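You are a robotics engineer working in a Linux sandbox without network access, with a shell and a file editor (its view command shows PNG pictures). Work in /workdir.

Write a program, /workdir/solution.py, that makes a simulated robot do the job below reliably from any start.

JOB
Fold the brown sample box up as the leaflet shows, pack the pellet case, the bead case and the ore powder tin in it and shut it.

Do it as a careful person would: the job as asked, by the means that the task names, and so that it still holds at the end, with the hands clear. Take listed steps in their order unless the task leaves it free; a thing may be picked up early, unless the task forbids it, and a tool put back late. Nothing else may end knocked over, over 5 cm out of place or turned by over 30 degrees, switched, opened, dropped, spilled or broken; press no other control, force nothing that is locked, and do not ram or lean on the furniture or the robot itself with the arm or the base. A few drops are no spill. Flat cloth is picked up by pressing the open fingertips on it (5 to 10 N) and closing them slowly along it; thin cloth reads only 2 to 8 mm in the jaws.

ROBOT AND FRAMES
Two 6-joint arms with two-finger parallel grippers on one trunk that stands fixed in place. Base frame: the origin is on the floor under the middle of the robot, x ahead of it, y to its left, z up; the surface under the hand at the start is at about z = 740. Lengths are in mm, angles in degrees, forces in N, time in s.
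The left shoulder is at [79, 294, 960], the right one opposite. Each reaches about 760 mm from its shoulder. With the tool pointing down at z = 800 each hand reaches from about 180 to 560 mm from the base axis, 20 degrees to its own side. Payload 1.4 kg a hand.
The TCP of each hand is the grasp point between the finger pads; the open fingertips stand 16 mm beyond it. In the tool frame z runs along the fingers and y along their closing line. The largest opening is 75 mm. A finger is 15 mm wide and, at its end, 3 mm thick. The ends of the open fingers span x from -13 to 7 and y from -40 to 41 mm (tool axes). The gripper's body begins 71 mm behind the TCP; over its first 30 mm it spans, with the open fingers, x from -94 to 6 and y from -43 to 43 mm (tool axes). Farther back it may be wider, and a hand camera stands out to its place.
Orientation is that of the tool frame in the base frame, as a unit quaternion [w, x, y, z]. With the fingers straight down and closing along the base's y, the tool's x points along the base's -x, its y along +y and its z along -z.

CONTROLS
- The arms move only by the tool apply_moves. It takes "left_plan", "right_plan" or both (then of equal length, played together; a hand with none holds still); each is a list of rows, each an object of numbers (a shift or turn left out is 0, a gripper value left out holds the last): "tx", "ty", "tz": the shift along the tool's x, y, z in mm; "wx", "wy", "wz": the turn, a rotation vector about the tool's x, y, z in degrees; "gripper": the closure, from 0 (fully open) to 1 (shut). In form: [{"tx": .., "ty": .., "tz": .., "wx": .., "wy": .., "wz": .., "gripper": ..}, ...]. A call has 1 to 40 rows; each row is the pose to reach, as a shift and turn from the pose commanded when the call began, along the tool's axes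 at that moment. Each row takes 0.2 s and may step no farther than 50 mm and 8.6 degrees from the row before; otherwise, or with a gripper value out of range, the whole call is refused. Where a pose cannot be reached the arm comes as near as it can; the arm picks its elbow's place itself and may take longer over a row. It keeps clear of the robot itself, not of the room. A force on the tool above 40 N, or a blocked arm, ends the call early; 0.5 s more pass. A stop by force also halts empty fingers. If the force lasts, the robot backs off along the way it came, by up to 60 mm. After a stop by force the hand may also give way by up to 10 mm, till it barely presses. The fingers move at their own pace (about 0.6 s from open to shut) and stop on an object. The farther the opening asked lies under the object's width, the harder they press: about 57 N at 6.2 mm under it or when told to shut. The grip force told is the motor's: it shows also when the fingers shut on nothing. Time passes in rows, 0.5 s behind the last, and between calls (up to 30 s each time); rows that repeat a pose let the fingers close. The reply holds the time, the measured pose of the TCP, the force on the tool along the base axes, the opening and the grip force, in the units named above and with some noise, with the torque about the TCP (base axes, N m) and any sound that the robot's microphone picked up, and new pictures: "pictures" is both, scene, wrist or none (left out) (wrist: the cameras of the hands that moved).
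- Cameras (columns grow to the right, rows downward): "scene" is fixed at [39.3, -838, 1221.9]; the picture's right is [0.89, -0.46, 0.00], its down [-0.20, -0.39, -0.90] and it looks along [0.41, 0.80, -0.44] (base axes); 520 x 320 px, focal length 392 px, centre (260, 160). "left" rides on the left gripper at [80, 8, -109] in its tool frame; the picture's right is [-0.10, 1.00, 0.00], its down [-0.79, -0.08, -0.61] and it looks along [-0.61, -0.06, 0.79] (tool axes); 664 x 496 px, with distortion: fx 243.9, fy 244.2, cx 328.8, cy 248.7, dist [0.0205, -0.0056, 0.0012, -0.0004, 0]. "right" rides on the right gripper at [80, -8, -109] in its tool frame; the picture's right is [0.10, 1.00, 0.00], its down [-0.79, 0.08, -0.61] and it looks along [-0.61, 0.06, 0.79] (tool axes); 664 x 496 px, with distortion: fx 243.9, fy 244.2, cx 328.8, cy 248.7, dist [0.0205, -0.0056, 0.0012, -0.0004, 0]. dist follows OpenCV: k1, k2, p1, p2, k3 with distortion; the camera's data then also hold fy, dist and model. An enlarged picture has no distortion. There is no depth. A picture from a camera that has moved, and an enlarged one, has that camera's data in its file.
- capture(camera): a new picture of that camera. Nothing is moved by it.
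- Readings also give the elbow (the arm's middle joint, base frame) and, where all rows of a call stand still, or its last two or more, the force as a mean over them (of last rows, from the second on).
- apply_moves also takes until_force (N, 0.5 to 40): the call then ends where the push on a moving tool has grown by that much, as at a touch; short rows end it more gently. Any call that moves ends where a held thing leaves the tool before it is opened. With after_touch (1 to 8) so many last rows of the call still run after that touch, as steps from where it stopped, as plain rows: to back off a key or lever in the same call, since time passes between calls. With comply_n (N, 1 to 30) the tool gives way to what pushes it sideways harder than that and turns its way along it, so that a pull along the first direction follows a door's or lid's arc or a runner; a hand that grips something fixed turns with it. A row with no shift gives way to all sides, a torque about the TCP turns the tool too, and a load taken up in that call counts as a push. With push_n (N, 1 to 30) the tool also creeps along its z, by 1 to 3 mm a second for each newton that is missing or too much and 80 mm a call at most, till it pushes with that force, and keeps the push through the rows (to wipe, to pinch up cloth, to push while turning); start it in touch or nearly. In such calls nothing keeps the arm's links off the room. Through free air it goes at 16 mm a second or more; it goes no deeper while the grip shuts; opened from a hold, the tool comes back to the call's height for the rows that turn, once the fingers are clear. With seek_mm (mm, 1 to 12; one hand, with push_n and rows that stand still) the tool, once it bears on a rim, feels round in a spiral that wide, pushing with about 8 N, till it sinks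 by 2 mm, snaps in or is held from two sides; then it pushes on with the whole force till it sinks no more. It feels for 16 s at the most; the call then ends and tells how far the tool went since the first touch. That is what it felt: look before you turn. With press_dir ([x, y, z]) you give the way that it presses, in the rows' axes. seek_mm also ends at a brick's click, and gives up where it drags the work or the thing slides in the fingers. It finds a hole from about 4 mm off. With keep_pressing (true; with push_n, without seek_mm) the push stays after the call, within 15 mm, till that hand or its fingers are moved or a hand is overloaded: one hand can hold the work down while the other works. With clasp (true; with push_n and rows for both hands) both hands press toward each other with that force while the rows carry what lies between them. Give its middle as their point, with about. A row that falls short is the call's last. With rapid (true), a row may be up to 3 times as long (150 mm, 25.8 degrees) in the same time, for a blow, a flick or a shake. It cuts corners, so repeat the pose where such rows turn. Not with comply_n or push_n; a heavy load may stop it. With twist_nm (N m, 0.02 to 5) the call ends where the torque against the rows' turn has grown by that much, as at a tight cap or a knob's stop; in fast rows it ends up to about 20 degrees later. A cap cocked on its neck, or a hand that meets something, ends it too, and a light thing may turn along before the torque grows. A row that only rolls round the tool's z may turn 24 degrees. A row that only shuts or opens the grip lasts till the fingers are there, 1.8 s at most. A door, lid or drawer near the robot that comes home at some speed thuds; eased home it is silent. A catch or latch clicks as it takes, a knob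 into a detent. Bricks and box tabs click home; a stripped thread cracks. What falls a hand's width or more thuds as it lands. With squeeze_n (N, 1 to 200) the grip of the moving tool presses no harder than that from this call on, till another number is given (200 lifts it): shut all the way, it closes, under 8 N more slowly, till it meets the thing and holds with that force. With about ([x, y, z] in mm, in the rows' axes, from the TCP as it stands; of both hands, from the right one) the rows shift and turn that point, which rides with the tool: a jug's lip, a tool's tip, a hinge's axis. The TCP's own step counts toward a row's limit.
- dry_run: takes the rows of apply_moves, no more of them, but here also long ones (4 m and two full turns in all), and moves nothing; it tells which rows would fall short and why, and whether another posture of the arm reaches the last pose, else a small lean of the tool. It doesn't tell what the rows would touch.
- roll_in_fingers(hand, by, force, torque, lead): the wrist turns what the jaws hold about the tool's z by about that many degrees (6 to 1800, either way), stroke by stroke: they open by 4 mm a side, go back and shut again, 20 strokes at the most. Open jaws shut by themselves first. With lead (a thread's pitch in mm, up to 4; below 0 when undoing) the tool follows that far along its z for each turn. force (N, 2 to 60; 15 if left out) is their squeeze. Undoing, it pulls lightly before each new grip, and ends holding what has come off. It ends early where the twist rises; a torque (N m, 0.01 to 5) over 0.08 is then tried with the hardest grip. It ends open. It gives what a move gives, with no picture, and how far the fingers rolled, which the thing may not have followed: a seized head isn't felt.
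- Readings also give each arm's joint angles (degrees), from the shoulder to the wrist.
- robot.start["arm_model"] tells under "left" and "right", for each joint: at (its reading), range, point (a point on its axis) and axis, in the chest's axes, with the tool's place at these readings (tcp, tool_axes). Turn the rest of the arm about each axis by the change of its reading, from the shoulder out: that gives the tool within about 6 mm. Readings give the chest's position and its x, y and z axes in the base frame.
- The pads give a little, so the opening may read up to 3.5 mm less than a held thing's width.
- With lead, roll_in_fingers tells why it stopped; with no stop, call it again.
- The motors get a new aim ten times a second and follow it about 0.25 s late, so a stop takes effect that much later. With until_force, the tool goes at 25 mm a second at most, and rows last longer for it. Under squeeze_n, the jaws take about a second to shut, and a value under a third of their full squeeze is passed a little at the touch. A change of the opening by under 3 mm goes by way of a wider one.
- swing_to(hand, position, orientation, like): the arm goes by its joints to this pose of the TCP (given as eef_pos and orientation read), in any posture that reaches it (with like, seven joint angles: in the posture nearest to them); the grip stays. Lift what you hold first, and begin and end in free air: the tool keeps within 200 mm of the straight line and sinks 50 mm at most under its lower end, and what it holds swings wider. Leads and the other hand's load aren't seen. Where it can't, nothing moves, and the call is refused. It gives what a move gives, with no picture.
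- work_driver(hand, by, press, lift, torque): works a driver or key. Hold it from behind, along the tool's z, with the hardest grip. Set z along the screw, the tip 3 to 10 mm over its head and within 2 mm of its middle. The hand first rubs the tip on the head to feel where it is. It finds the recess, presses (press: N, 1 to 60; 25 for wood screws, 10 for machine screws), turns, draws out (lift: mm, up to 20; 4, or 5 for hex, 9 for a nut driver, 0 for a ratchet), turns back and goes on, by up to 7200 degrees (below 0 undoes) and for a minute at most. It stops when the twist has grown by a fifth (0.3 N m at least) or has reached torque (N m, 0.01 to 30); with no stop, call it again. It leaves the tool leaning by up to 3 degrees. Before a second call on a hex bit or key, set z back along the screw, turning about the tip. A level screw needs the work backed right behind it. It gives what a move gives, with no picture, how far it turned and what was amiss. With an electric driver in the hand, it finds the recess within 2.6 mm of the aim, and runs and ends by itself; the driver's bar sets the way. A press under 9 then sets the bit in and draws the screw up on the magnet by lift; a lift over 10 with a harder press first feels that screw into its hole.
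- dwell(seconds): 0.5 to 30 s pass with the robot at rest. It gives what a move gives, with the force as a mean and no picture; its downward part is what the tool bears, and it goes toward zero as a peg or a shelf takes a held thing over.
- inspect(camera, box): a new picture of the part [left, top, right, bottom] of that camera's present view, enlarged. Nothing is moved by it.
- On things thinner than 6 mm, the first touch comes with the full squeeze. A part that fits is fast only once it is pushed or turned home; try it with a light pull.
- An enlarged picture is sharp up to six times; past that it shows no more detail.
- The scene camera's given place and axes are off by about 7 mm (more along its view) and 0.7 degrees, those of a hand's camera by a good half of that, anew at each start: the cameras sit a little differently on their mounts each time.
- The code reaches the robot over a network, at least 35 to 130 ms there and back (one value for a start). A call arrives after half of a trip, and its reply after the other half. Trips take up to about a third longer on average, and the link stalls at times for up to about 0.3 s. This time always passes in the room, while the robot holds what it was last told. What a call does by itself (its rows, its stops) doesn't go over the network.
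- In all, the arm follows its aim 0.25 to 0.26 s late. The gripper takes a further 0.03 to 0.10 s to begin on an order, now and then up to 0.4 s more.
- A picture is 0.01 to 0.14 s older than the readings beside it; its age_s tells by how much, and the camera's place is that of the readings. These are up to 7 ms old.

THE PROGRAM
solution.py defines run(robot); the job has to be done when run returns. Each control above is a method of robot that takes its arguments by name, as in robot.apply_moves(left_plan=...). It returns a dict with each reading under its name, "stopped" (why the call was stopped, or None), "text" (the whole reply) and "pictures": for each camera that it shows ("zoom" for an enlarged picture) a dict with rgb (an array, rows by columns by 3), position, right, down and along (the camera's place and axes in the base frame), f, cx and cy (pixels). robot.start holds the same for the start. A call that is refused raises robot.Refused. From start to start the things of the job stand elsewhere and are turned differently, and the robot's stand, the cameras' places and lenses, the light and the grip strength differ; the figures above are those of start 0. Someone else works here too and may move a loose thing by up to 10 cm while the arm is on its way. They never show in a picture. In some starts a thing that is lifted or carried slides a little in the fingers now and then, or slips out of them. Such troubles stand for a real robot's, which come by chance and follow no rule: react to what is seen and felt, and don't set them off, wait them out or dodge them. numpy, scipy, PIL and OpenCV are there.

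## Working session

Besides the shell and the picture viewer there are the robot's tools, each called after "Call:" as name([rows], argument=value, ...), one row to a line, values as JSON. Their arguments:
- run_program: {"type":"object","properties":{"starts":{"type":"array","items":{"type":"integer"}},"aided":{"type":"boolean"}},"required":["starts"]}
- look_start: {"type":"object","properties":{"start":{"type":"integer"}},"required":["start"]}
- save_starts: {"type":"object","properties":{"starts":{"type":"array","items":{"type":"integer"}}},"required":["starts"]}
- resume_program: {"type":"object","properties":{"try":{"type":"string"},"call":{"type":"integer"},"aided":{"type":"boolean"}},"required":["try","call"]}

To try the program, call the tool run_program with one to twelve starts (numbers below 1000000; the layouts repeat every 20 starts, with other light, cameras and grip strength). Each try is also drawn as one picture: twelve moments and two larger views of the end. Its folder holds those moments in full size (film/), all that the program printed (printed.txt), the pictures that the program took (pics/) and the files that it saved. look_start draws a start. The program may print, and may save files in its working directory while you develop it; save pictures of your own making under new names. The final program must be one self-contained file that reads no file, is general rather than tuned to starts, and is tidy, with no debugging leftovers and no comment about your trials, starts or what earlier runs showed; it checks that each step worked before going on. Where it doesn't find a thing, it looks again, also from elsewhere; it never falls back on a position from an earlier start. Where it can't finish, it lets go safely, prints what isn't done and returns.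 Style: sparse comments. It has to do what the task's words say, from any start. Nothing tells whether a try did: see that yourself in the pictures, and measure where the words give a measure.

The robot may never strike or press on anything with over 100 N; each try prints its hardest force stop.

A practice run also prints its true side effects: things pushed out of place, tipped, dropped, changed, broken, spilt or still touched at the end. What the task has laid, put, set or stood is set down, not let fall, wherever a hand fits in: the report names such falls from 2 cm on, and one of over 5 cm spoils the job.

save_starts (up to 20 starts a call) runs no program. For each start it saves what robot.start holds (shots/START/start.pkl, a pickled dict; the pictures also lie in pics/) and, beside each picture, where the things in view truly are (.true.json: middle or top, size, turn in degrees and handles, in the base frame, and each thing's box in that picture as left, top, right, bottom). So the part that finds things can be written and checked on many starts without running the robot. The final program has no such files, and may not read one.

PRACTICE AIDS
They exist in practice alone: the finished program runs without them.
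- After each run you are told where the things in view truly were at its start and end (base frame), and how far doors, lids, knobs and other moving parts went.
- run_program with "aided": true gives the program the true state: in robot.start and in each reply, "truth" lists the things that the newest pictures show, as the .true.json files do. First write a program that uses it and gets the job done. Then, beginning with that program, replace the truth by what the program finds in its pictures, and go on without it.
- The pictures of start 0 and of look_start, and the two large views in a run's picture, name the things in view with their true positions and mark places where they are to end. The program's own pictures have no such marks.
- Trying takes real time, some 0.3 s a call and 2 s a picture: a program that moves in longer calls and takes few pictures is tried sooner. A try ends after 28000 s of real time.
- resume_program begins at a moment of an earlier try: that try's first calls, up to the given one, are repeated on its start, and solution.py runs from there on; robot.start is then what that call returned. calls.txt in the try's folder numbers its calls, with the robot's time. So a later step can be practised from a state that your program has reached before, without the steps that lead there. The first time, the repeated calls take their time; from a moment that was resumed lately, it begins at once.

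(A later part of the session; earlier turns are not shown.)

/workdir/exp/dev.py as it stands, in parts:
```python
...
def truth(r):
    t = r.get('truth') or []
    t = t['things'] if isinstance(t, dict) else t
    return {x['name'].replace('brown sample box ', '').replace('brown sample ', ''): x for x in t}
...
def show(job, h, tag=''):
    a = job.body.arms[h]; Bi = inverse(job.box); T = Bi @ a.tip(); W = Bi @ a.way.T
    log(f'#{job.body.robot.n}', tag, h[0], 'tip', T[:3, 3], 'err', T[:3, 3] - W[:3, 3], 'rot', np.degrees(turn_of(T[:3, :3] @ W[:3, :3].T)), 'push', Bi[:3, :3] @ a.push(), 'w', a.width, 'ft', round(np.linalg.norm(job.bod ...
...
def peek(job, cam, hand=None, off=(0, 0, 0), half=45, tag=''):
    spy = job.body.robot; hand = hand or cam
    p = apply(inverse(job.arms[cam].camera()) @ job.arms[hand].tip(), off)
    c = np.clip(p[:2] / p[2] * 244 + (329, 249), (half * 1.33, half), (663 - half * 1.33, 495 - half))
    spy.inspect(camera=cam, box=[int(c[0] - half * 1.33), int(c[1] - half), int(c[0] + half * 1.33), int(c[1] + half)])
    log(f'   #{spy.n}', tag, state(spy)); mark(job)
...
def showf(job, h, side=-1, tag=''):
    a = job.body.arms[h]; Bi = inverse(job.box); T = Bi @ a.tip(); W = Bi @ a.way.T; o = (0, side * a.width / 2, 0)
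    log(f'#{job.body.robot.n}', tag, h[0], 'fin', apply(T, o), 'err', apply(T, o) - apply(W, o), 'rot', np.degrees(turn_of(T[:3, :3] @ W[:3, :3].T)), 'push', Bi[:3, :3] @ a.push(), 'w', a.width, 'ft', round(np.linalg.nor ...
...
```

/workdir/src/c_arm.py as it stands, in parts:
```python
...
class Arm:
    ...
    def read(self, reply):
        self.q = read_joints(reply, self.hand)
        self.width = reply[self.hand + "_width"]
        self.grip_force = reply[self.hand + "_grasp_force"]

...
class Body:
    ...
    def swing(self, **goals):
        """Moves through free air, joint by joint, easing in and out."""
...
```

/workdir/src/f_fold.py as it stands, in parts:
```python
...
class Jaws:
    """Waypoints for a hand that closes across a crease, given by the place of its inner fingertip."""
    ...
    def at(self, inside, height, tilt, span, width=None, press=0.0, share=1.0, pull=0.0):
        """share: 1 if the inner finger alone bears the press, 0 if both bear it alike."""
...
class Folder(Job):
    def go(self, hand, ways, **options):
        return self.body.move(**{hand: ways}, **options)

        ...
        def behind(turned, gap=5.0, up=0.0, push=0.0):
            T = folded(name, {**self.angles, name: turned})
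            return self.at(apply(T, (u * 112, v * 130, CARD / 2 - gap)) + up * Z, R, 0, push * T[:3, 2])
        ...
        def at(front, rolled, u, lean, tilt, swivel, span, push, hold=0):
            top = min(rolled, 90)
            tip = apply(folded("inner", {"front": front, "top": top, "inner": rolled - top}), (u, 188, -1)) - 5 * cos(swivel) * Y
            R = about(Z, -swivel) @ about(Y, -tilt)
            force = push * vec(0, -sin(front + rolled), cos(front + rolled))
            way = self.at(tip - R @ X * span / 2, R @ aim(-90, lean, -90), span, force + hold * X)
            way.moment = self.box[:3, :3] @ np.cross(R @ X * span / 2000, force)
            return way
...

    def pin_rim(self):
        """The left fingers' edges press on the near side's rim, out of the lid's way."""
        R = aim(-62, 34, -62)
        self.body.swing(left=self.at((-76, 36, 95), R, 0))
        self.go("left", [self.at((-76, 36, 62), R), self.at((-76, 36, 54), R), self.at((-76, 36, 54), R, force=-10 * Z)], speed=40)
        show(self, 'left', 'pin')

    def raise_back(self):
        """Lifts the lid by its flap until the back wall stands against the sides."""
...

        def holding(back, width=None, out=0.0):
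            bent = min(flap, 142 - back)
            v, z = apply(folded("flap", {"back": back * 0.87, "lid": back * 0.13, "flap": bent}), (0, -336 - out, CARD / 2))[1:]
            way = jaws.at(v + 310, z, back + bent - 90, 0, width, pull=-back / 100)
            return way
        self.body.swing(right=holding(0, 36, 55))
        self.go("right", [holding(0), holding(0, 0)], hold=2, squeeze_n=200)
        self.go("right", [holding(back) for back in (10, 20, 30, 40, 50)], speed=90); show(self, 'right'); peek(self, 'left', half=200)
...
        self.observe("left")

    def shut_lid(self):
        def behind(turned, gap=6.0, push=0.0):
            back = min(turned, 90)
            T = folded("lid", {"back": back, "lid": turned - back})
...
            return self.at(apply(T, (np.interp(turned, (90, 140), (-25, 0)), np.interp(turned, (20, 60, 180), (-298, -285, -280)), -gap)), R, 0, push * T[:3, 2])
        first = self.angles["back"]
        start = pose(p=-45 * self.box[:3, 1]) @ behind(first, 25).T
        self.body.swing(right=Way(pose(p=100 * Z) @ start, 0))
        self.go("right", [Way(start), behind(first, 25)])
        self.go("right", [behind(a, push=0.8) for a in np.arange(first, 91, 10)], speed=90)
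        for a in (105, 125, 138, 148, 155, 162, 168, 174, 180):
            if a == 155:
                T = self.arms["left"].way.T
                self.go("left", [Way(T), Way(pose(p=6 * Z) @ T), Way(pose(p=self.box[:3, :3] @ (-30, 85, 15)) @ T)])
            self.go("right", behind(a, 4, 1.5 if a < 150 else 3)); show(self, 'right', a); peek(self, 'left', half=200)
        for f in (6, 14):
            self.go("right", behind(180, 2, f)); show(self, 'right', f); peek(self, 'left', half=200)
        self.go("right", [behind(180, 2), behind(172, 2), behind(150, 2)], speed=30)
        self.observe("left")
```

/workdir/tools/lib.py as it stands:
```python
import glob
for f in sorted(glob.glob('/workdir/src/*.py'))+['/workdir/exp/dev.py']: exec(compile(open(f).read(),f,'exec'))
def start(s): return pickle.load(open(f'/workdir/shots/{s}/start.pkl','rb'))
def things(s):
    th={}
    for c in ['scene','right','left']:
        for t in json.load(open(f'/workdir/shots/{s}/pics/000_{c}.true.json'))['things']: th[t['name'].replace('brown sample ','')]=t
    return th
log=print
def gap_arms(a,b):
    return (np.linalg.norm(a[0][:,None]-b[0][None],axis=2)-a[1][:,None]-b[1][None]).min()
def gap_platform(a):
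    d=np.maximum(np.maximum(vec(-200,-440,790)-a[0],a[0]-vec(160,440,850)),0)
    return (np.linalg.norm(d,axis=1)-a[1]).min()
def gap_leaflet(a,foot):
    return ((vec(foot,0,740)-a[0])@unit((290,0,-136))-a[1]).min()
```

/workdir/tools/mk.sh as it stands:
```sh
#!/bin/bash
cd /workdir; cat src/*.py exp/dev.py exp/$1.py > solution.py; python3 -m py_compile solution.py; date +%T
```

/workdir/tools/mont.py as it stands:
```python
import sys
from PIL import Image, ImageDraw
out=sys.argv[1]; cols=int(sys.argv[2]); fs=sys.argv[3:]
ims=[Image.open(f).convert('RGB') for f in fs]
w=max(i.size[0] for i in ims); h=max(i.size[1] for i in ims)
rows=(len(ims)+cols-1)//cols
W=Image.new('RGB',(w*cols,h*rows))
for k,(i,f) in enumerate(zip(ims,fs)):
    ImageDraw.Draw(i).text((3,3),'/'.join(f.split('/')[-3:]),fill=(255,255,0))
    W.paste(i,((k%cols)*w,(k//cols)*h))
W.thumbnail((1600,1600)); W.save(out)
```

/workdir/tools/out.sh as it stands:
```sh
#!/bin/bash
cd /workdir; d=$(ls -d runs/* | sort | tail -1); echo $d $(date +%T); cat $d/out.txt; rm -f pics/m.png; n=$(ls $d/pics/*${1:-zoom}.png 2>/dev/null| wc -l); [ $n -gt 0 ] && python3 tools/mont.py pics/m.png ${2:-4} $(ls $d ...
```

Call:
resume_program(try="047_start0", call=357, aided=true)

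```text
start 0: the program ran to its end; ended at 729 s after 40 calls; force stops 0; side effects: sample box front is still touched; picture: runs/051_start0/film.png
truly, at the start (base frame, mm): brown sample box middle [387.0, -86.0, 741.0], turned -175.0 degrees; pellet case middle [370.0, 231.0, 749.0], turned 29.0 degrees; brown sample box inside top [387.0, -88.0, 743.0], turned -175.0 degrees; bead case middle [542.0, 243.0, 749.0], turned -145.0 degrees; ore powder tin middle [607.0, 152.0, 749.0], turned -128.0 degrees; brown sample box inner wall middle [371.0, 88.0, 741.0], turned to -0.0 degrees (shut 90.0, open 0.0); brown sample box right side middle [277.0, -96.0, 741.0], turned to -0.0 degrees (shut 90.0, open 0.0); brown sample box right front ear middle [266.0, 18.0, 741.0], turned to -0.0 degrees (shut 90.0, open 0.0); brown sample box wall top middle [374.0, 59.0, 741.0], turned to -0.0 degrees (shut 90.0, open 0.0); brown sample box front wall middle [376.0, 29.0, 741.0], turned to -0.0 degrees (shut 90.0, open 0.0); brown sample box right back ear middle [288.0, -211.0, 741.0], turned to 0.0 degrees (shut 90.0, open 0.0); brown sample box left front ear middle [486.0, 39.0, 741.0], turned to -0.0 degrees (shut 90.0, open 0.0); brown sample box back wall middle [398.0, -201.0, 741.0], turned to -0.0 degrees (shut 90.0, open 0.0); brown sample box left side middle [497.0, -76.0, 741.0], turned to -0.0 degrees (shut 90.0, open 0.0); brown sample box right lid wing middle [308.0, -324.0, 741.0], turned to 0.0 degrees (shut 90.0, open 0.0); brown sample box left back ear middle [508.0, -190.0, 741.0], turned to 0.0 degrees (shut 90.0, open 0.0)
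truly, at the end (base frame, mm): brown sample box middle [207.0, 74.0, 736.0], turned -112.0 degrees; pellet case middle [370.0, 231.0, 749.0], turned 29.0 degrees; brown sample box inside top [207.0, 73.0, 738.0], turned -112.0 degrees; ore powder tin middle [607.0, 152.0, 749.0], turned -128.0 degrees; brown sample box back wall middle [287.0, 27.0, 797.0], turned to 35.3 degrees (shut 90.0, open 0.0); brown sample box lid middle [328.0, -11.0, 893.0], turned to 0.4 degrees (shut 90.0, open 0.0); brown sample box right back ear middle [243.0, -14.0, 786.0], turned to 85.2 degrees (shut 90.0, open 0.0); brown sample box left back ear middle [283.0, 87.0, 807.0], turned to 88.1 degrees (shut 90.0, open 0.0); brown sample box right lid wing middle [280.0, -87.0, 887.0], turned to 66.8 degrees (shut 90.0, open 0.0); brown sample box lid flap middle [343.0, -38.0, 981.0], turned to 70.5 degrees (shut 90.0, open 0.0); brown sample box left lid wing middle [341.0, 64.0, 921.0], turned to 91.3 degrees (shut 90.0, open 0.0); brown sample box right side middle [162.0, -3.0, 742.0], turned to 88.6 degrees (shut 90.0, open 0.0); brown sample box left side middle [225.0, 150.0, 776.0], turned to 90.2 degrees (shut 90.0, open 0.0); sample box leaflet middle [627.0, -130.0, 885.0], turned -90.0 degrees
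truly, parts that move: brown sample box inner wall turns from 90 (shut) to 0 (open) degrees: -0 at the start, -0 to 99 on the way, 98.7 at the end; brown sample box right side turns from 90 (shut) to 0 (open) degrees: -0 at the start, -0 to 88.7 on the way, 88.6 at the end; brown sample box right front ear turns from 90 (shut) to 0 (open) degrees: -0 at the start, -0 to -0 on the way, -0 at the end; brown sample box wall top turns from 90 (shut) to 0 (open) degrees: -0 at the start, -0 to 80.4 on the way, 80.4 at the end; brown sample box front wall turns from 90 (shut) to 0 (open) degrees: -0 at the start, -0 to 89.6 on the way, 89.6 at the end; brown sample box right back ear turns from 90 (shut) to 0 (open) degrees: 0 at the start, 0 to 88.7 on the way, 85.2 at the end; brown sample box left front ear turns from 90 (shut) to 0 (open) degrees: -0 at the start, -0 to -0 on the way, -0 at the end; brown sample box back wall turns from 90 (shut) to 0 (open) degrees: -0 at the start, -0.1 to 79.3 on the way, 35.3 at the end
```

```bash
cd /workdir && tools/out.sh zoom 4 12 | sed 's/Rs=.*iw=[0-9.]*//'
```

```text
runs/051_start0 03:50:18
#360 pin l tip [-96.1  64.2  20.5] err [-20.1  28.2 -33.5] rot [ 6.   4.1 -0.6] push [-0.7  0.9 -3.3] w 0.5 ft 5
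#363  r tip [ -15.7 -220.3  178.6] err [-5.7 -4.4 -4.8] rot [-0.5  3.   1.1] push [-1.3  3.5  3.1] w 2.2 ft 5
   #364  t 685.6 box [363.0, -77.0, 750.0] -173.0 6  bw=25.1 lid=14.6 Rw=85.2 Lw=91.4 flap=93.7
#365  r tip [-19.2 -53.  233.8] err [-9.2 -6.8 -2.1] rot [0.2 3.1 4.1] push [0.8 2.3 0.5] w 2.2 ft 6
#365  l tip [-95.1  70.2  17.9] err [-19.1  34.2 -36.1] rot [7.2 3.8 0.1] push [-1.3  0.4 -2.6] w 0.5 ft 1
   #366  t 689.0 box [365.0, -64.0, 742.0] -169.0 0  bw=79.3 lid=11 Rw=85.2 Lw=91.4 flap=50.7
   #367  t 689.0 box [365.0, -64.0, 742.0] -169.0 0  bw=79 lid=11 Rw=85 Lw=91 flap=51
   #369 OBS t 693.2 box [361.0, -64.0, 741.0] -172.0 0  bw=22.1 lid=-1.2 Rw=85.2 Lw=91.4 flap=88.6
#373 105 r tip [-15.5 -59.  190. ] err [ 2.  -0.8 -1.9] rot [ 0.8 -0.2 -0.1] push [-0.1  3.1 -2.9] w 0.0 ft 3
   #374  t 709.9 box [330.0, 37.0, 748.0] -160.0 3  bw=60.6 lid=7.7 Rw=81.3 Lw=91.4 flap=84.3
#375 125 r tip [ -6.1 -16.9 166.7] err [ 1.4 -3.2 -5.6] rot [ 0.5  0.1 -0.1] push [ 0.3  4.6 -4.5] w 0.0 ft 3
   #376  t 711.7 box [297.0, 60.0, 749.0] -137.0 5  bw=64.2 lid=6.7 Rw=65.5 Lw=91.4 flap=84.3
#377 138 r tip [ -2.6   7.4 145.1] err [-1.6 -3.  -6.9] rot [ 0.1  0.7 -0.2] push [ 0.4  3.4 -3.6] w 0.0 ft 4
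   #378  t 713.0 box [270.0, 63.0, 743.0] -131.0 1  bw=64.7 lid=8.5 Rw=57.4 Lw=91.4 flap=68.9
#379 148 r tip [  3.6  21.8 134.7] err [ 3.6 -3.5  1.7] rot [ 1.1 -0.  -1. ] push [ 0.7  5.6 -7.1] w 0.0 ft 6
   #380  t 714.2 box [269.0, 64.0, 742.0] -130.0 0  bw=64 lid=12.3 Rw=56.2 Lw=91.4 flap=59.8
#382 155 r tip [ -6.5  32.4 107.5] err [ -6.5  -1.3 -10.8] rot [-0.5  2.  -0.1] push [ 0.4  1.7 -3.3] w 0.0 ft 2
   #383  t 718.5 box [209.0, 70.0, 738.0] -113.0 23  bw=40 lid=1.7 Rw=66.8 Lw=91.3 flap=70.5
#384 162 r tip [-7.6 37.4 90.7] err [ -7.6  -2.9 -12. ] rot [-1.   2.1 -0.2] push [ 0.5  1.5 -3. ] w 0.0 ft 2
   #385  t 719.5 box [209.0, 70.0, 738.0] -113.0 24  bw=38.8 lid=1.5 Rw=66.8 Lw=91.3 flap=70.5
#386 168 r tip [-8.3 40.2 74. ] err [ -8.3  -4.1 -14.8] rot [-1.3  2.2 -0.1] push [ 0.4  1.3 -2.9] w 0.0 ft 2
   #387  t 720.8 box [209.0, 70.0, 738.0] -113.0 24  bw=37.1 lid=1.2 Rw=66.8 Lw=91.3 flap=70.5
#388 174 r tip [-9.7 42.1 61.3] err [ -9.7  -4.8 -13.3] rot [-1.5  2.3 -0.4] push [ 0.4  0.9 -2.5] w 0.0 ft 2
   #389  t 721.9 box [209.0, 70.0, 738.0] -113.0 24  bw=35.7 lid=1 Rw=66.8 Lw=91.3 flap=70.5
#390 180 r tip [-12.   41.   45.2] err [-12.   -7.  -15.1] rot [-1.8  3.  -0.5] push [ 0.8  1.6 -3.3] w 0.0 ft 1
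   #391  t 722.9 box [209.0, 70.0, 738.0] -113.0 24  bw=33 lid=0.6 Rw=66.8 Lw=91.3 flap=70.5
#392 6 r tip [-16.7  35.2  32.4] err [-16.7 -12.8 -25.9] rot [-3.9  4.1 -1.3] push [ 0.1  0.5 -3. ] w 0.0 ft 1
   #393  t 723.8 box [209.0, 70.0, 738.0] -113.0 24  bw=31.3 Rw=66.8 Lw=91.3 flap=70.5
#394 14 r tip [-37.7  13.9   2.2] err [-37.7 -34.1 -56.1] rot [-10.7   8.   -2.3] push [-0.7 -0.6 -2.1] w 0.0 ft 4
   #395  t 725.0 box [209.0, 70.0, 738.0] -113.0 24  bw=31.3 Rw=66.8 Lw=91.3
   #397 OBS t 729.3 box [207.0, 74.0, 736.0] -112.0 29  bw=35.3 Rw=66.8 Lw=91.3 flap=70.5
```

```bash
cd /workdir
python3 - <<'E'
s=open('src/f_fold.py').read()
a=s.index("    def pin_rim("); b=s.index("    def raise_back(")
s=s[:a]+'''    def hold_front(self):
        jaws = Jaws(self, "left", "front", along=-30)
        self.body.swing(left=jaws.at(23, 90, 0, 40, 40))
        self.go("left", [jaws.at(23, 39, 0, 40), jaws.at(3, 39, 0, 0, 0)], hold=2, squeeze_n=200)
        self.go("left", jaws.at(3, 39, 0, 0, press=6))
        show(self, 'left', 'hold')

'''+s[b:]
a=s.index("            if a == 155:"); b=s.index('            self.go("right", behind(a, 4, 1.5')
s=s[:a]+'''            if a == 125:
                jaws = Jaws(self, "left", "front", along=-30)
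                self.go("left", [jaws.at(3, 39, 0, 0), jaws.at(-2, 39, -5, -18, 18), jaws.at(-2, 41, -20, -28, 28), jaws.at(-2, 43, -45, -28, pull=-0.7)])
                showf(self, 'left', 1); showf(self, 'left', -1); peek(self, 'left', half=200)
            if a == 174:
                self.go("left", [jaws.at(-4, 44, -45, -28), jaws.at(-45, 50, -45, -28)])
            assert not moved(self)
'''+s[b:]
s=s.replace("(105, 125, 138, 148, 155,","(108, 125, 140, 155,").replace("np.interp(turned, (90, 140), (-25, 0))","20")
open('src/f_fold.py','w').write(s)
E
cat >> exp/dev.py <<'E'
def moved(job):
    b = job.body.robot.truth.get('box')
    return b and np.hypot(b['centre'][0] + 4 - job.box[0, 3], b['centre'][1] - 2 - job.box[1, 3]) > 25
E
python3 tools/pre.py e19 && tools/mk.sh e19
```

```text
Traceback (most recent call last):
  File "/workdir/tools/pre.py", line 47, in <module>
    run(None); print('checked; leads over limit:',worst)
    ~~~^^^^^^
  File "e19", line 3, in run
    exec(open('/workdir/tools/lib.py').read())
        ^^^^^^^^^
AttributeError: 'Folder' object has no attribute 'pin_rim'
```

```bash
cd /workdir && ls src exp tools && cat exp/e19.py
```

```text
exp:
base0.py
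dev.py
e1.py
e10.py
e11.py
e12.py
e13.py
e14.py
e15.py
e16.py
e17.py
e18.py
e19.py
e2.py
e3.py
e4.py
e5.py
e6.py
e7.py
e8.py
e9.py
p1.py

src:
a_geom.py
b_view.py
c_arm.py
cb_box.py
d_calib.py
e_job.py
f_fold.py

tools:
lib.py
mk.sh
mont.py
out.sh
pre.py
t1.py
t10.py
t11.py
t2.py
t3.py
t4.py
t5.py
t6.py
t7.py
t8.py
t9.py
def run(robot):
    j = folder(robot, '047', 357); j.rise('right')
    j.pin_rim(); j.raise_back(); j.angles['back'] = j.angles['back'] if robot else 22
    if j.angles['back'] > 17: j.shut_lid()
```

```bash
cd /workdir && cat src/f_fold.py
```

```text
def cos(degrees):
    return np.cos(np.radians(degrees))


def sin(degrees):
    return np.sin(np.radians(degrees))


class Jaws:
    """Waypoints for a hand that closes across a crease, given by the place of its inner fingertip."""

    def __init__(self, job, hand, name, along=0.0, lean=0.0):
        self.frame = job.box @ flat_crease(name) @ pose(p=(0, along, -CARD / 2))
        outward = self.frame[:3, 3] - job.arms[hand].chain.points[0]
        yaw = 90 * np.sign((job.box[:3, 1] if "wing" in name else outward) @ self.frame[:3, 1])
        self.R = aim(yaw, lean, yaw)

    def at(self, inside, height, tilt, span, width=None, press=0.0, share=1.0, pull=0.0):
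        """share: 1 if the inner finger alone bears the press, 0 if both bear it alike."""
        lean = about(Y, -tilt)
        half = lean @ X * span / 2
        T = self.frame @ pose(lean @ self.R, vec(-inside, 0, height) + half)
        force = self.frame[:3, :3] @ (pull, 0, -press)
        return Way(T, width, force, np.cross(force, self.frame[:3, :3] @ half * share / 1000))


class Folder(Job):
    def go(self, hand, ways, **options):
        return self.body.move(**{hand: ways}, **options)

    def rise(self, *hands, height=75):
        tips = {hand: self.arms[hand].way.T for hand in hands}
        self.body.move(speed=100, **{hand: [Way(T), Way(pose(p=max(0, TABLE + height - T[2, 3]) * Z) @ T)] for hand, T in tips.items()})

    def park(self, hand):
        self.body.swing(**{hand: Way(pose(aim(0), (330, 230 if hand == "left" else -470, TABLE + 150)), OPEN)})

    def slide(self, goal, spots):
        """Drags the box to the goal with fingertips pressed on it; spots: for each hand a point and a posture."""
        self.body.swing(**{hand: self.at((*point, 85), R, 0) for hand, (point, R) in spots.items()})
        paths = {}
        for hand, (point, R) in spots.items():
            first, last = (T @ pose(R, (*point, CARD)) for T in (self.box, goal))
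            drag = 3.2 * unit(last[:3, 3] - first[:3, 3]) - 8 * Z
            paths[hand] = [Way(first), Way(first, force=-8 * Z), Way(first, force=drag), Way(last, force=drag), Way(last, force=-8 * Z)]
        self.body.move(**paths)
        self.rise(*spots)
        self.box = goal
        self.observe(*spots)

    def straddle(self, name, inside, tilt):
        """Sets the open right hand down across a crease, its inner finger just touching the card."""
        jaws = Jaws(self, "right", name)
        self.go("right", [jaws.at(inside, self.edge(name)[1] + 18, tilt, 74, 74), jaws.at(inside, 13, tilt, 74)])
        self.go("right", jaws.at(inside, CARD, tilt, 74, press=1), speed=14); show(self, 'right', 'down')
        return jaws

    def edge(self, name):
        """How far a panel's free edge lies outside its crease, and how high."""
        length = (np.subtract(PANELS[name][3], PANELS[name][1]) @ PANELS[name][2]).max()
        return length * cos(self.angles[name]), length * sin(self.angles[name])

    def prise(self, name):
        """Bends a panel up: its edge sticks to the outer pad while the hand tilts and the inner finger skids toward it."""
        out, up = self.edge(name)
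        length, bite = np.hypot(out, up), min(up + 1, 42)
        inside = min(69 - out, 20)
        level = -3 if up < 8 else -1
        jaws = self.straddle(name, inside, level)

        def stage(tilt, span, press):
            spot = np.linspace(-30, length - bite, 200)  # the inner fingertip's way along the card, from the crease
            before, beyond = np.maximum(-spot, 0), np.maximum(spot, 0)
            lead = np.degrees(np.arcsin(np.minimum((before * sin(tilt) + bite) / (length - beyond), 1)))
            k = np.abs(before * cos(tilt) + (length - beyond) * cos(lead) - span).argmin()
            turned = tilt + lead[k]
            return jaws.at(before[k] - beyond[k] * cos(turned), CARD + beyond[k] * sin(turned), tilt, span, span, press, pull=-press / 6)
        pinch = [jaws.at(inside, CARD, level, inside + out, 0, press, pull=pull) for press, pull in [(4, 0)] * 3 + [(15, -3)]]
        self.go("right", pinch, squeeze_n=5)
        span = self.arms["right"].width; show(self, 'right', f'closed grip {self.arms["right"].grip_force}')
        ways = [stage(tilt, span + share * (min(out, span) - span), press)
                for tilt, share, press in ((2, 0.0, 17), (12, 0.1, 17), (22, 0.3, 17), (32, 0.6, 15), (42, 0.8, 11))]
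        for way in ways:
            way.width = 0
        self.go("right", ways, speed=40, squeeze_n=12); show(self, 'right', f'top grip {self.arms["right"].grip_force}')
        if bite < 19:
            return self.go("right", [jaws.at(10, CARD + 2, 42, 74, 74), jaws.at(10, CARD + 4, 42, 74), jaws.at(inside, 70, 0, 74)], speed=80)
        span = self.arms["right"].width
        bite = max(bite, min(np.sqrt(max(0, length ** 2 - (span + 4) ** 2)), 42))
        ways = [stage(42, span, 6) for span in np.linspace(span, 0, max(2, int(span / 4.5) + 1))[1:]]
        self.go("right", ways[0])
        bent = stage(47, 0, 6)
        bent.moment -= 0.2 * jaws.frame[:3, 1]
        self.go("right", ways + [bent], speed=80, squeeze_n=200)
        show(self, 'right', f'bent grip {self.arms["right"].grip_force}'); peek(self, 'right', half=110)
        self.go("right", [stage(20, 0, 4), stage(-10, 0, 3)], speed=70)
        self.go("right", [Way(stage(-10, 0, 0).T, 40)] * 2 + [jaws.at(inside, 70, 0, 74, 74)], speed=80)

    def curl(self, name, angle):
        """Folds an upright panel over toward the inner finger, which holds the box down."""
        inside, tilt = min(68 - self.edge(name)[0], 52), 28
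        jaws = self.straddle(name, inside, 2)
        least = (inside * sin(angle) + CARD / 2) / sin(angle - tilt)
        ways = [jaws.at(inside, CARD, min(tilt, 5 * k), span, span, press=19) for k, span in enumerate(np.linspace(74, least, 13))]
        self.go("right", ways, squeeze_n=50, hold=1)
        show(self, 'right', 'curled'); peek(self, 'right', half=110)
        self.go("right", ways[-3::-2] + [jaws.at(inside, CARD, 0, 74), jaws.at(inside - 10, 70, 0, 74)], speed=80)

    def stand_up(self, name, least):
        """Works a side, wing or flap until it rests at that angle or more."""
        self.body.swing(right=Jaws(self, "right", name).at(20, 70, 0, 74, 74))
        for _ in range(7):
            self.observe("right", hinges=[name])
            if self.angles[name] >= least:
                return self.rise("right")
            try:
                if self.angles[name] < 55:
                    self.prise(name)
                else:
                    self.curl(name, 172)
            except Stopped:
                self.go("right", Way(self.arms["right"].way.T, 74), hold=2)
                self.go("right", Jaws(self, "right", name).at(20, 70, 0, 74))
        raise OutOfReach(f"the {name} does not stay up")

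    def hold_side(self, hand, side, v):
        """Clamps a side between the pads and presses it on the table, the hand leaning back from the box's middle."""
        u, name = SIDES[side], side + " side"
        R = about(Y, 6 * u) @ aim(-90 * np.sign(v), 45, -90 * np.sign(v))
        self.body.swing(**{hand: self.at((u * 102, v, 75), R, 52)})
        self.go(hand, self.at((u * 102, v, 24), R), speed=80)
        self.go(hand, [self.at((u * 95, v, 24), R, 0), self.at((u * 87, v, 24), R)], hold=1, squeeze_n=200)
        self.go(hand, self.at((u * 87, v, 24), R, force=-12 * Z))
        self.angles[name] = 84; show(self, hand, 'hold')

    def release_side(self, hand, side):
        T = self.arms[hand].way.T
        self.go(hand, [Way(T), Way(pose(p=self.box[:3, :3] @ (SIDES[side] * 14, 0, 5)) @ T, 52)], hold=1)
        self.rise(hand)

    def fold_ear(self, hand, side, end, angle):
        name, u, v = f"{side} {end} ear", SIDES[side], ENDS[end]
        R = aim(-90 * v, 42, -90 * v)

        def behind(turned, gap=5.0, up=0.0, push=0.0):
            T = folded(name, {**self.angles, name: turned})
            return self.at(apply(T, (u * 112, v * 130, CARD / 2 - gap)) + up * Z, R, 0, push * T[:3, 2])
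        first = self.angles[name]
        self.go(hand, [behind(first, 18, 55), behind(first, 18)], speed=100)
        self.go(hand, [behind(turned, push=turned / 110) for turned in np.linspace(first, angle, 11)], speed=55)
        show(self, hand, name); peek(self, hand, half=130)
        self.go(hand, [behind(angle - 35), behind(angle - 70, 12), behind(angle - 70, 12, 45)], speed=80)
        self.observe(hand, hinges=[name])

    def raise_front(self):
        """The right hand tips the box so that the left can grip the inner wall, crease it and pull the front wall up by it."""
        jaws = Jaws(self, "left", "front", along=-12, lean=16)
        held = self.arms["right"].way

        def pushing(front, top, span, push):
            inner = front + top
            out, up = 53.3 * cos(front) + 40 * cos(inner) + 2 * sin(inner), 53.3 * sin(front) + 40 * sin(inner) - 2 * cos(inner)
            return jaws.at(-out, up + CARD / 2, min(inner - 90, 0), -span, span, -push * cos(inner), pull=-push * sin(inner))
        self.body.swing(left=jaws.at(-140, 70, -45, -50, 50))
        self.body.move(left=jaws.at(-140, 13, -45, -50), right=Way(pose(p=30 * Z) @ held.T), speed=80); show(self, 'left')
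        self.body.move(left=jaws.at(-95, 13, -45, -50), right=Way(pose(p=52 * Z) @ held.T)); showf(self, 'left', 1); peek(self, 'left', half=130)
        self.body.move(left=jaws.at(-86, 33, -45, -50, press=-1, pull=-1), right=Way(pose(p=25 * Z) @ held.T))
        upright = self.box @ hinge((84.4, 0, CARD / 2), Y, -6) @ inverse(self.box) @ held.T
        self.go("right", [Way(held.T), Way(upright, force=held.force)]); showf(self, 'left', 1); peek(self, 'left', half=130)
        self.go("left", [jaws.at(-93 * cos(a), 93 * sin(a), -45, -span, span, press=-1, pull=-1) for a, span in ((26, 40), (31, 30), (36, 20), (41, 10), (44, 0))], hold=2, squeeze_n=200); show(self, 'left'); peek(self, 'left', half=130)
        self.go("left", [pushing(front, 8, 0, 1.7) for front in (50, 63, 76, 88)]); show(self, 'left'); peek(self, 'left', half=130)
        self.go("left", [pushing(90, top, min(30, top), 3.5) for top in (12, 24, 36, 48, 60, 70)]); show(self, 'left'); peek(self, 'left', half=130)
        self.go("left", [pushing(88, 55, 30, 1), pushing(65, 42, 30, 0), pushing(42, 25, 30, 0)])
        self.rise("left", height=115)
        self.observe("left")

    def roll_over(self):
        """One finger rolls the inner wall over the ears; the other holds the near side upright, then backs the front wall."""
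        def at(front, rolled, u, lean, tilt, swivel, span, push, hold=0):
            top = min(rolled, 90)
            tip = apply(folded("inner", {"front": front, "top": top, "inner": rolled - top}), (u, 188, -1)) - 5 * cos(swivel) * Y
            R = about(Z, -swivel) @ about(Y, -tilt)
            force = push * vec(0, -sin(front + rolled), cos(front + rolled))
            way = self.at(tip - R @ X * span / 2, R @ aim(-90, lean, -90), span, force + hold * X)
            way.moment = self.box[:3, :3] @ np.cross(R @ X * span / 2000, force)
            return way
        first = at(35, 22, -42, 45, 15, 0, 74, 0)
        self.body.swing(left=Way(pose(p=50 * Z) @ first.T, 74))
        self.go("left", first, speed=100)
        self.go("left", [at(45, 28, -42, 45, 20, 0, 74, 0), at(68, 38, -42, 36, 23, 0, 74, 1.5), at(90, 52, -42, 26, 23, 0, 74, 2.5), at(90, 64, -42, 22, 24, 0, 74, 3)], speed=80); showf(self, 'left', 1); peek(self, 'left', half=150)
        for stage in ((90, 72, -28, 18, 26, 0, 64, 3.2, 3), (90, 88, -28, 12, 16, 0, 60, 3.5, 2.5), (90, 108, -28, 6, 4, 0, 60, 4.5, 2.5), (90, 122, -30, 4, 0, 8, 74, 4.5), (90, 126, -30, 2, 0, 45, 74, 4.5), (90, 130, -30, 0, 0, 80, 60, 4.5), (90, 140, -30, 0, 0, 80, 36, 4), (90, 160, -30, 0, 0, 80, 23, 0)):
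            self.go("left", at(*stage), speed=70)
            showf(self, 'left', 1); peek(self, 'left', half=150)
        way = at(90, 172, -30, 0, 0, 80, 14, 0)
        pinch = pose(p=4 * Z) @ way.T
        self.go("left", Way(pinch, 0), hold=4, squeeze_n=200)
        self.go("left", Way(pinch, 0, -16 * Z), hold=2, squeeze_n=8)
        self.go("left", [Way(pinch), Way(pinch, 20), Way(pinch, 40)], hold=1)
        self.rise("left", height=100)
        self.observe("left")

    def hold_front(self):
        jaws = Jaws(self, "left", "front", along=-30)
        self.body.swing(left=jaws.at(23, 90, 0, 40, 40))
        self.go("left", [jaws.at(23, 39, 0, 40), jaws.at(3, 39, 0, 0, 0)], hold=2, squeeze_n=200)
        self.go("left", jaws.at(3, 39, 0, 0, press=6))
        show(self, 'left', 'hold')

    def raise_back(self):
        """Lifts the lid by its flap until the back wall stands against the sides."""
        jaws, flap = Jaws(self, "right", "flap", along=-10, lean=26), self.angles["flap"]

        def holding(back, width=None, out=0.0):
            bent = min(flap, 142 - back)
            v, z = apply(folded("flap", {"back": back * 0.87, "lid": back * 0.13, "flap": bent}), (0, -336 - out, CARD / 2))[1:]
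            way = jaws.at(v + 310, z, back + bent - 90, 0, width, pull=-back / 100)
            return way
        self.body.swing(right=holding(0, 36, 55))
        self.go("right", [holding(0), holding(0, 0)], hold=2, squeeze_n=200)
        self.go("right", [holding(back) for back in (10, 20, 30, 40, 50)], speed=90); show(self, 'right'); peek(self, 'left', half=200)
        self.go("right", [holding(back) for back in (60, 70, 80, 90, 99)], speed=90); show(self, 'right'); show(self, 'left'); peek(self, 'left', half=200); angles(self, half=200, at=(0, -50, 100))
        self.go("right", [holding(back) for back in (80, 70, 55)] + [holding(55, 50)] * 2 + [holding(50, 50, 50)], speed=90)
        self.observe("left")

    def shut_lid(self):
        def behind(turned, gap=6.0, push=0.0):
            back = min(turned, 90)
            T = folded("lid", {"back": back, "lid": turned - back})
            R = aim(-20, np.interp(turned, (20, 40, 90, 180), (62, 62, 52, 42)), 70)
            return self.at(apply(T, (20, np.interp(turned, (20, 60, 180), (-298, -285, -280)), -gap)), R, 0, push * T[:3, 2])
        first = self.angles["back"]
        start = pose(p=-45 * self.box[:3, 1]) @ behind(first, 25).T
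        self.body.swing(right=Way(pose(p=100 * Z) @ start, 0))
        self.go("right", [Way(start), behind(first, 25)])
        self.go("right", [behind(a, push=0.8) for a in np.arange(first, 91, 10)], speed=90)
        for a in (108, 125, 140, 155, 162, 168, 174, 180):
            if a == 125:
                jaws = Jaws(self, "left", "front", along=-30)
                self.go("left", [jaws.at(3, 39, 0, 0), jaws.at(-2, 39, -5, -18, 18), jaws.at(-2, 41, -20, -28, 28), jaws.at(-2, 43, -45, -28, pull=-0.7)])
                showf(self, 'left', 1); showf(self, 'left', -1); peek(self, 'left', half=200)
            if a == 174:
                self.go("left", [jaws.at(-4, 44, -45, -28), jaws.at(-45, 50, -45, -28)])
            assert not moved(self)
            self.go("right", behind(a, 4, 1.5 if a < 150 else 3)); show(self, 'right', a); peek(self, 'left', half=200)
        for f in (6, 14):
            self.go("right", behind(180, 2, f)); show(self, 'right', f); peek(self, 'left', half=200)
        self.go("right", [behind(180, 2), behind(172, 2), behind(150, 2)], speed=30)
        self.observe("left")
```

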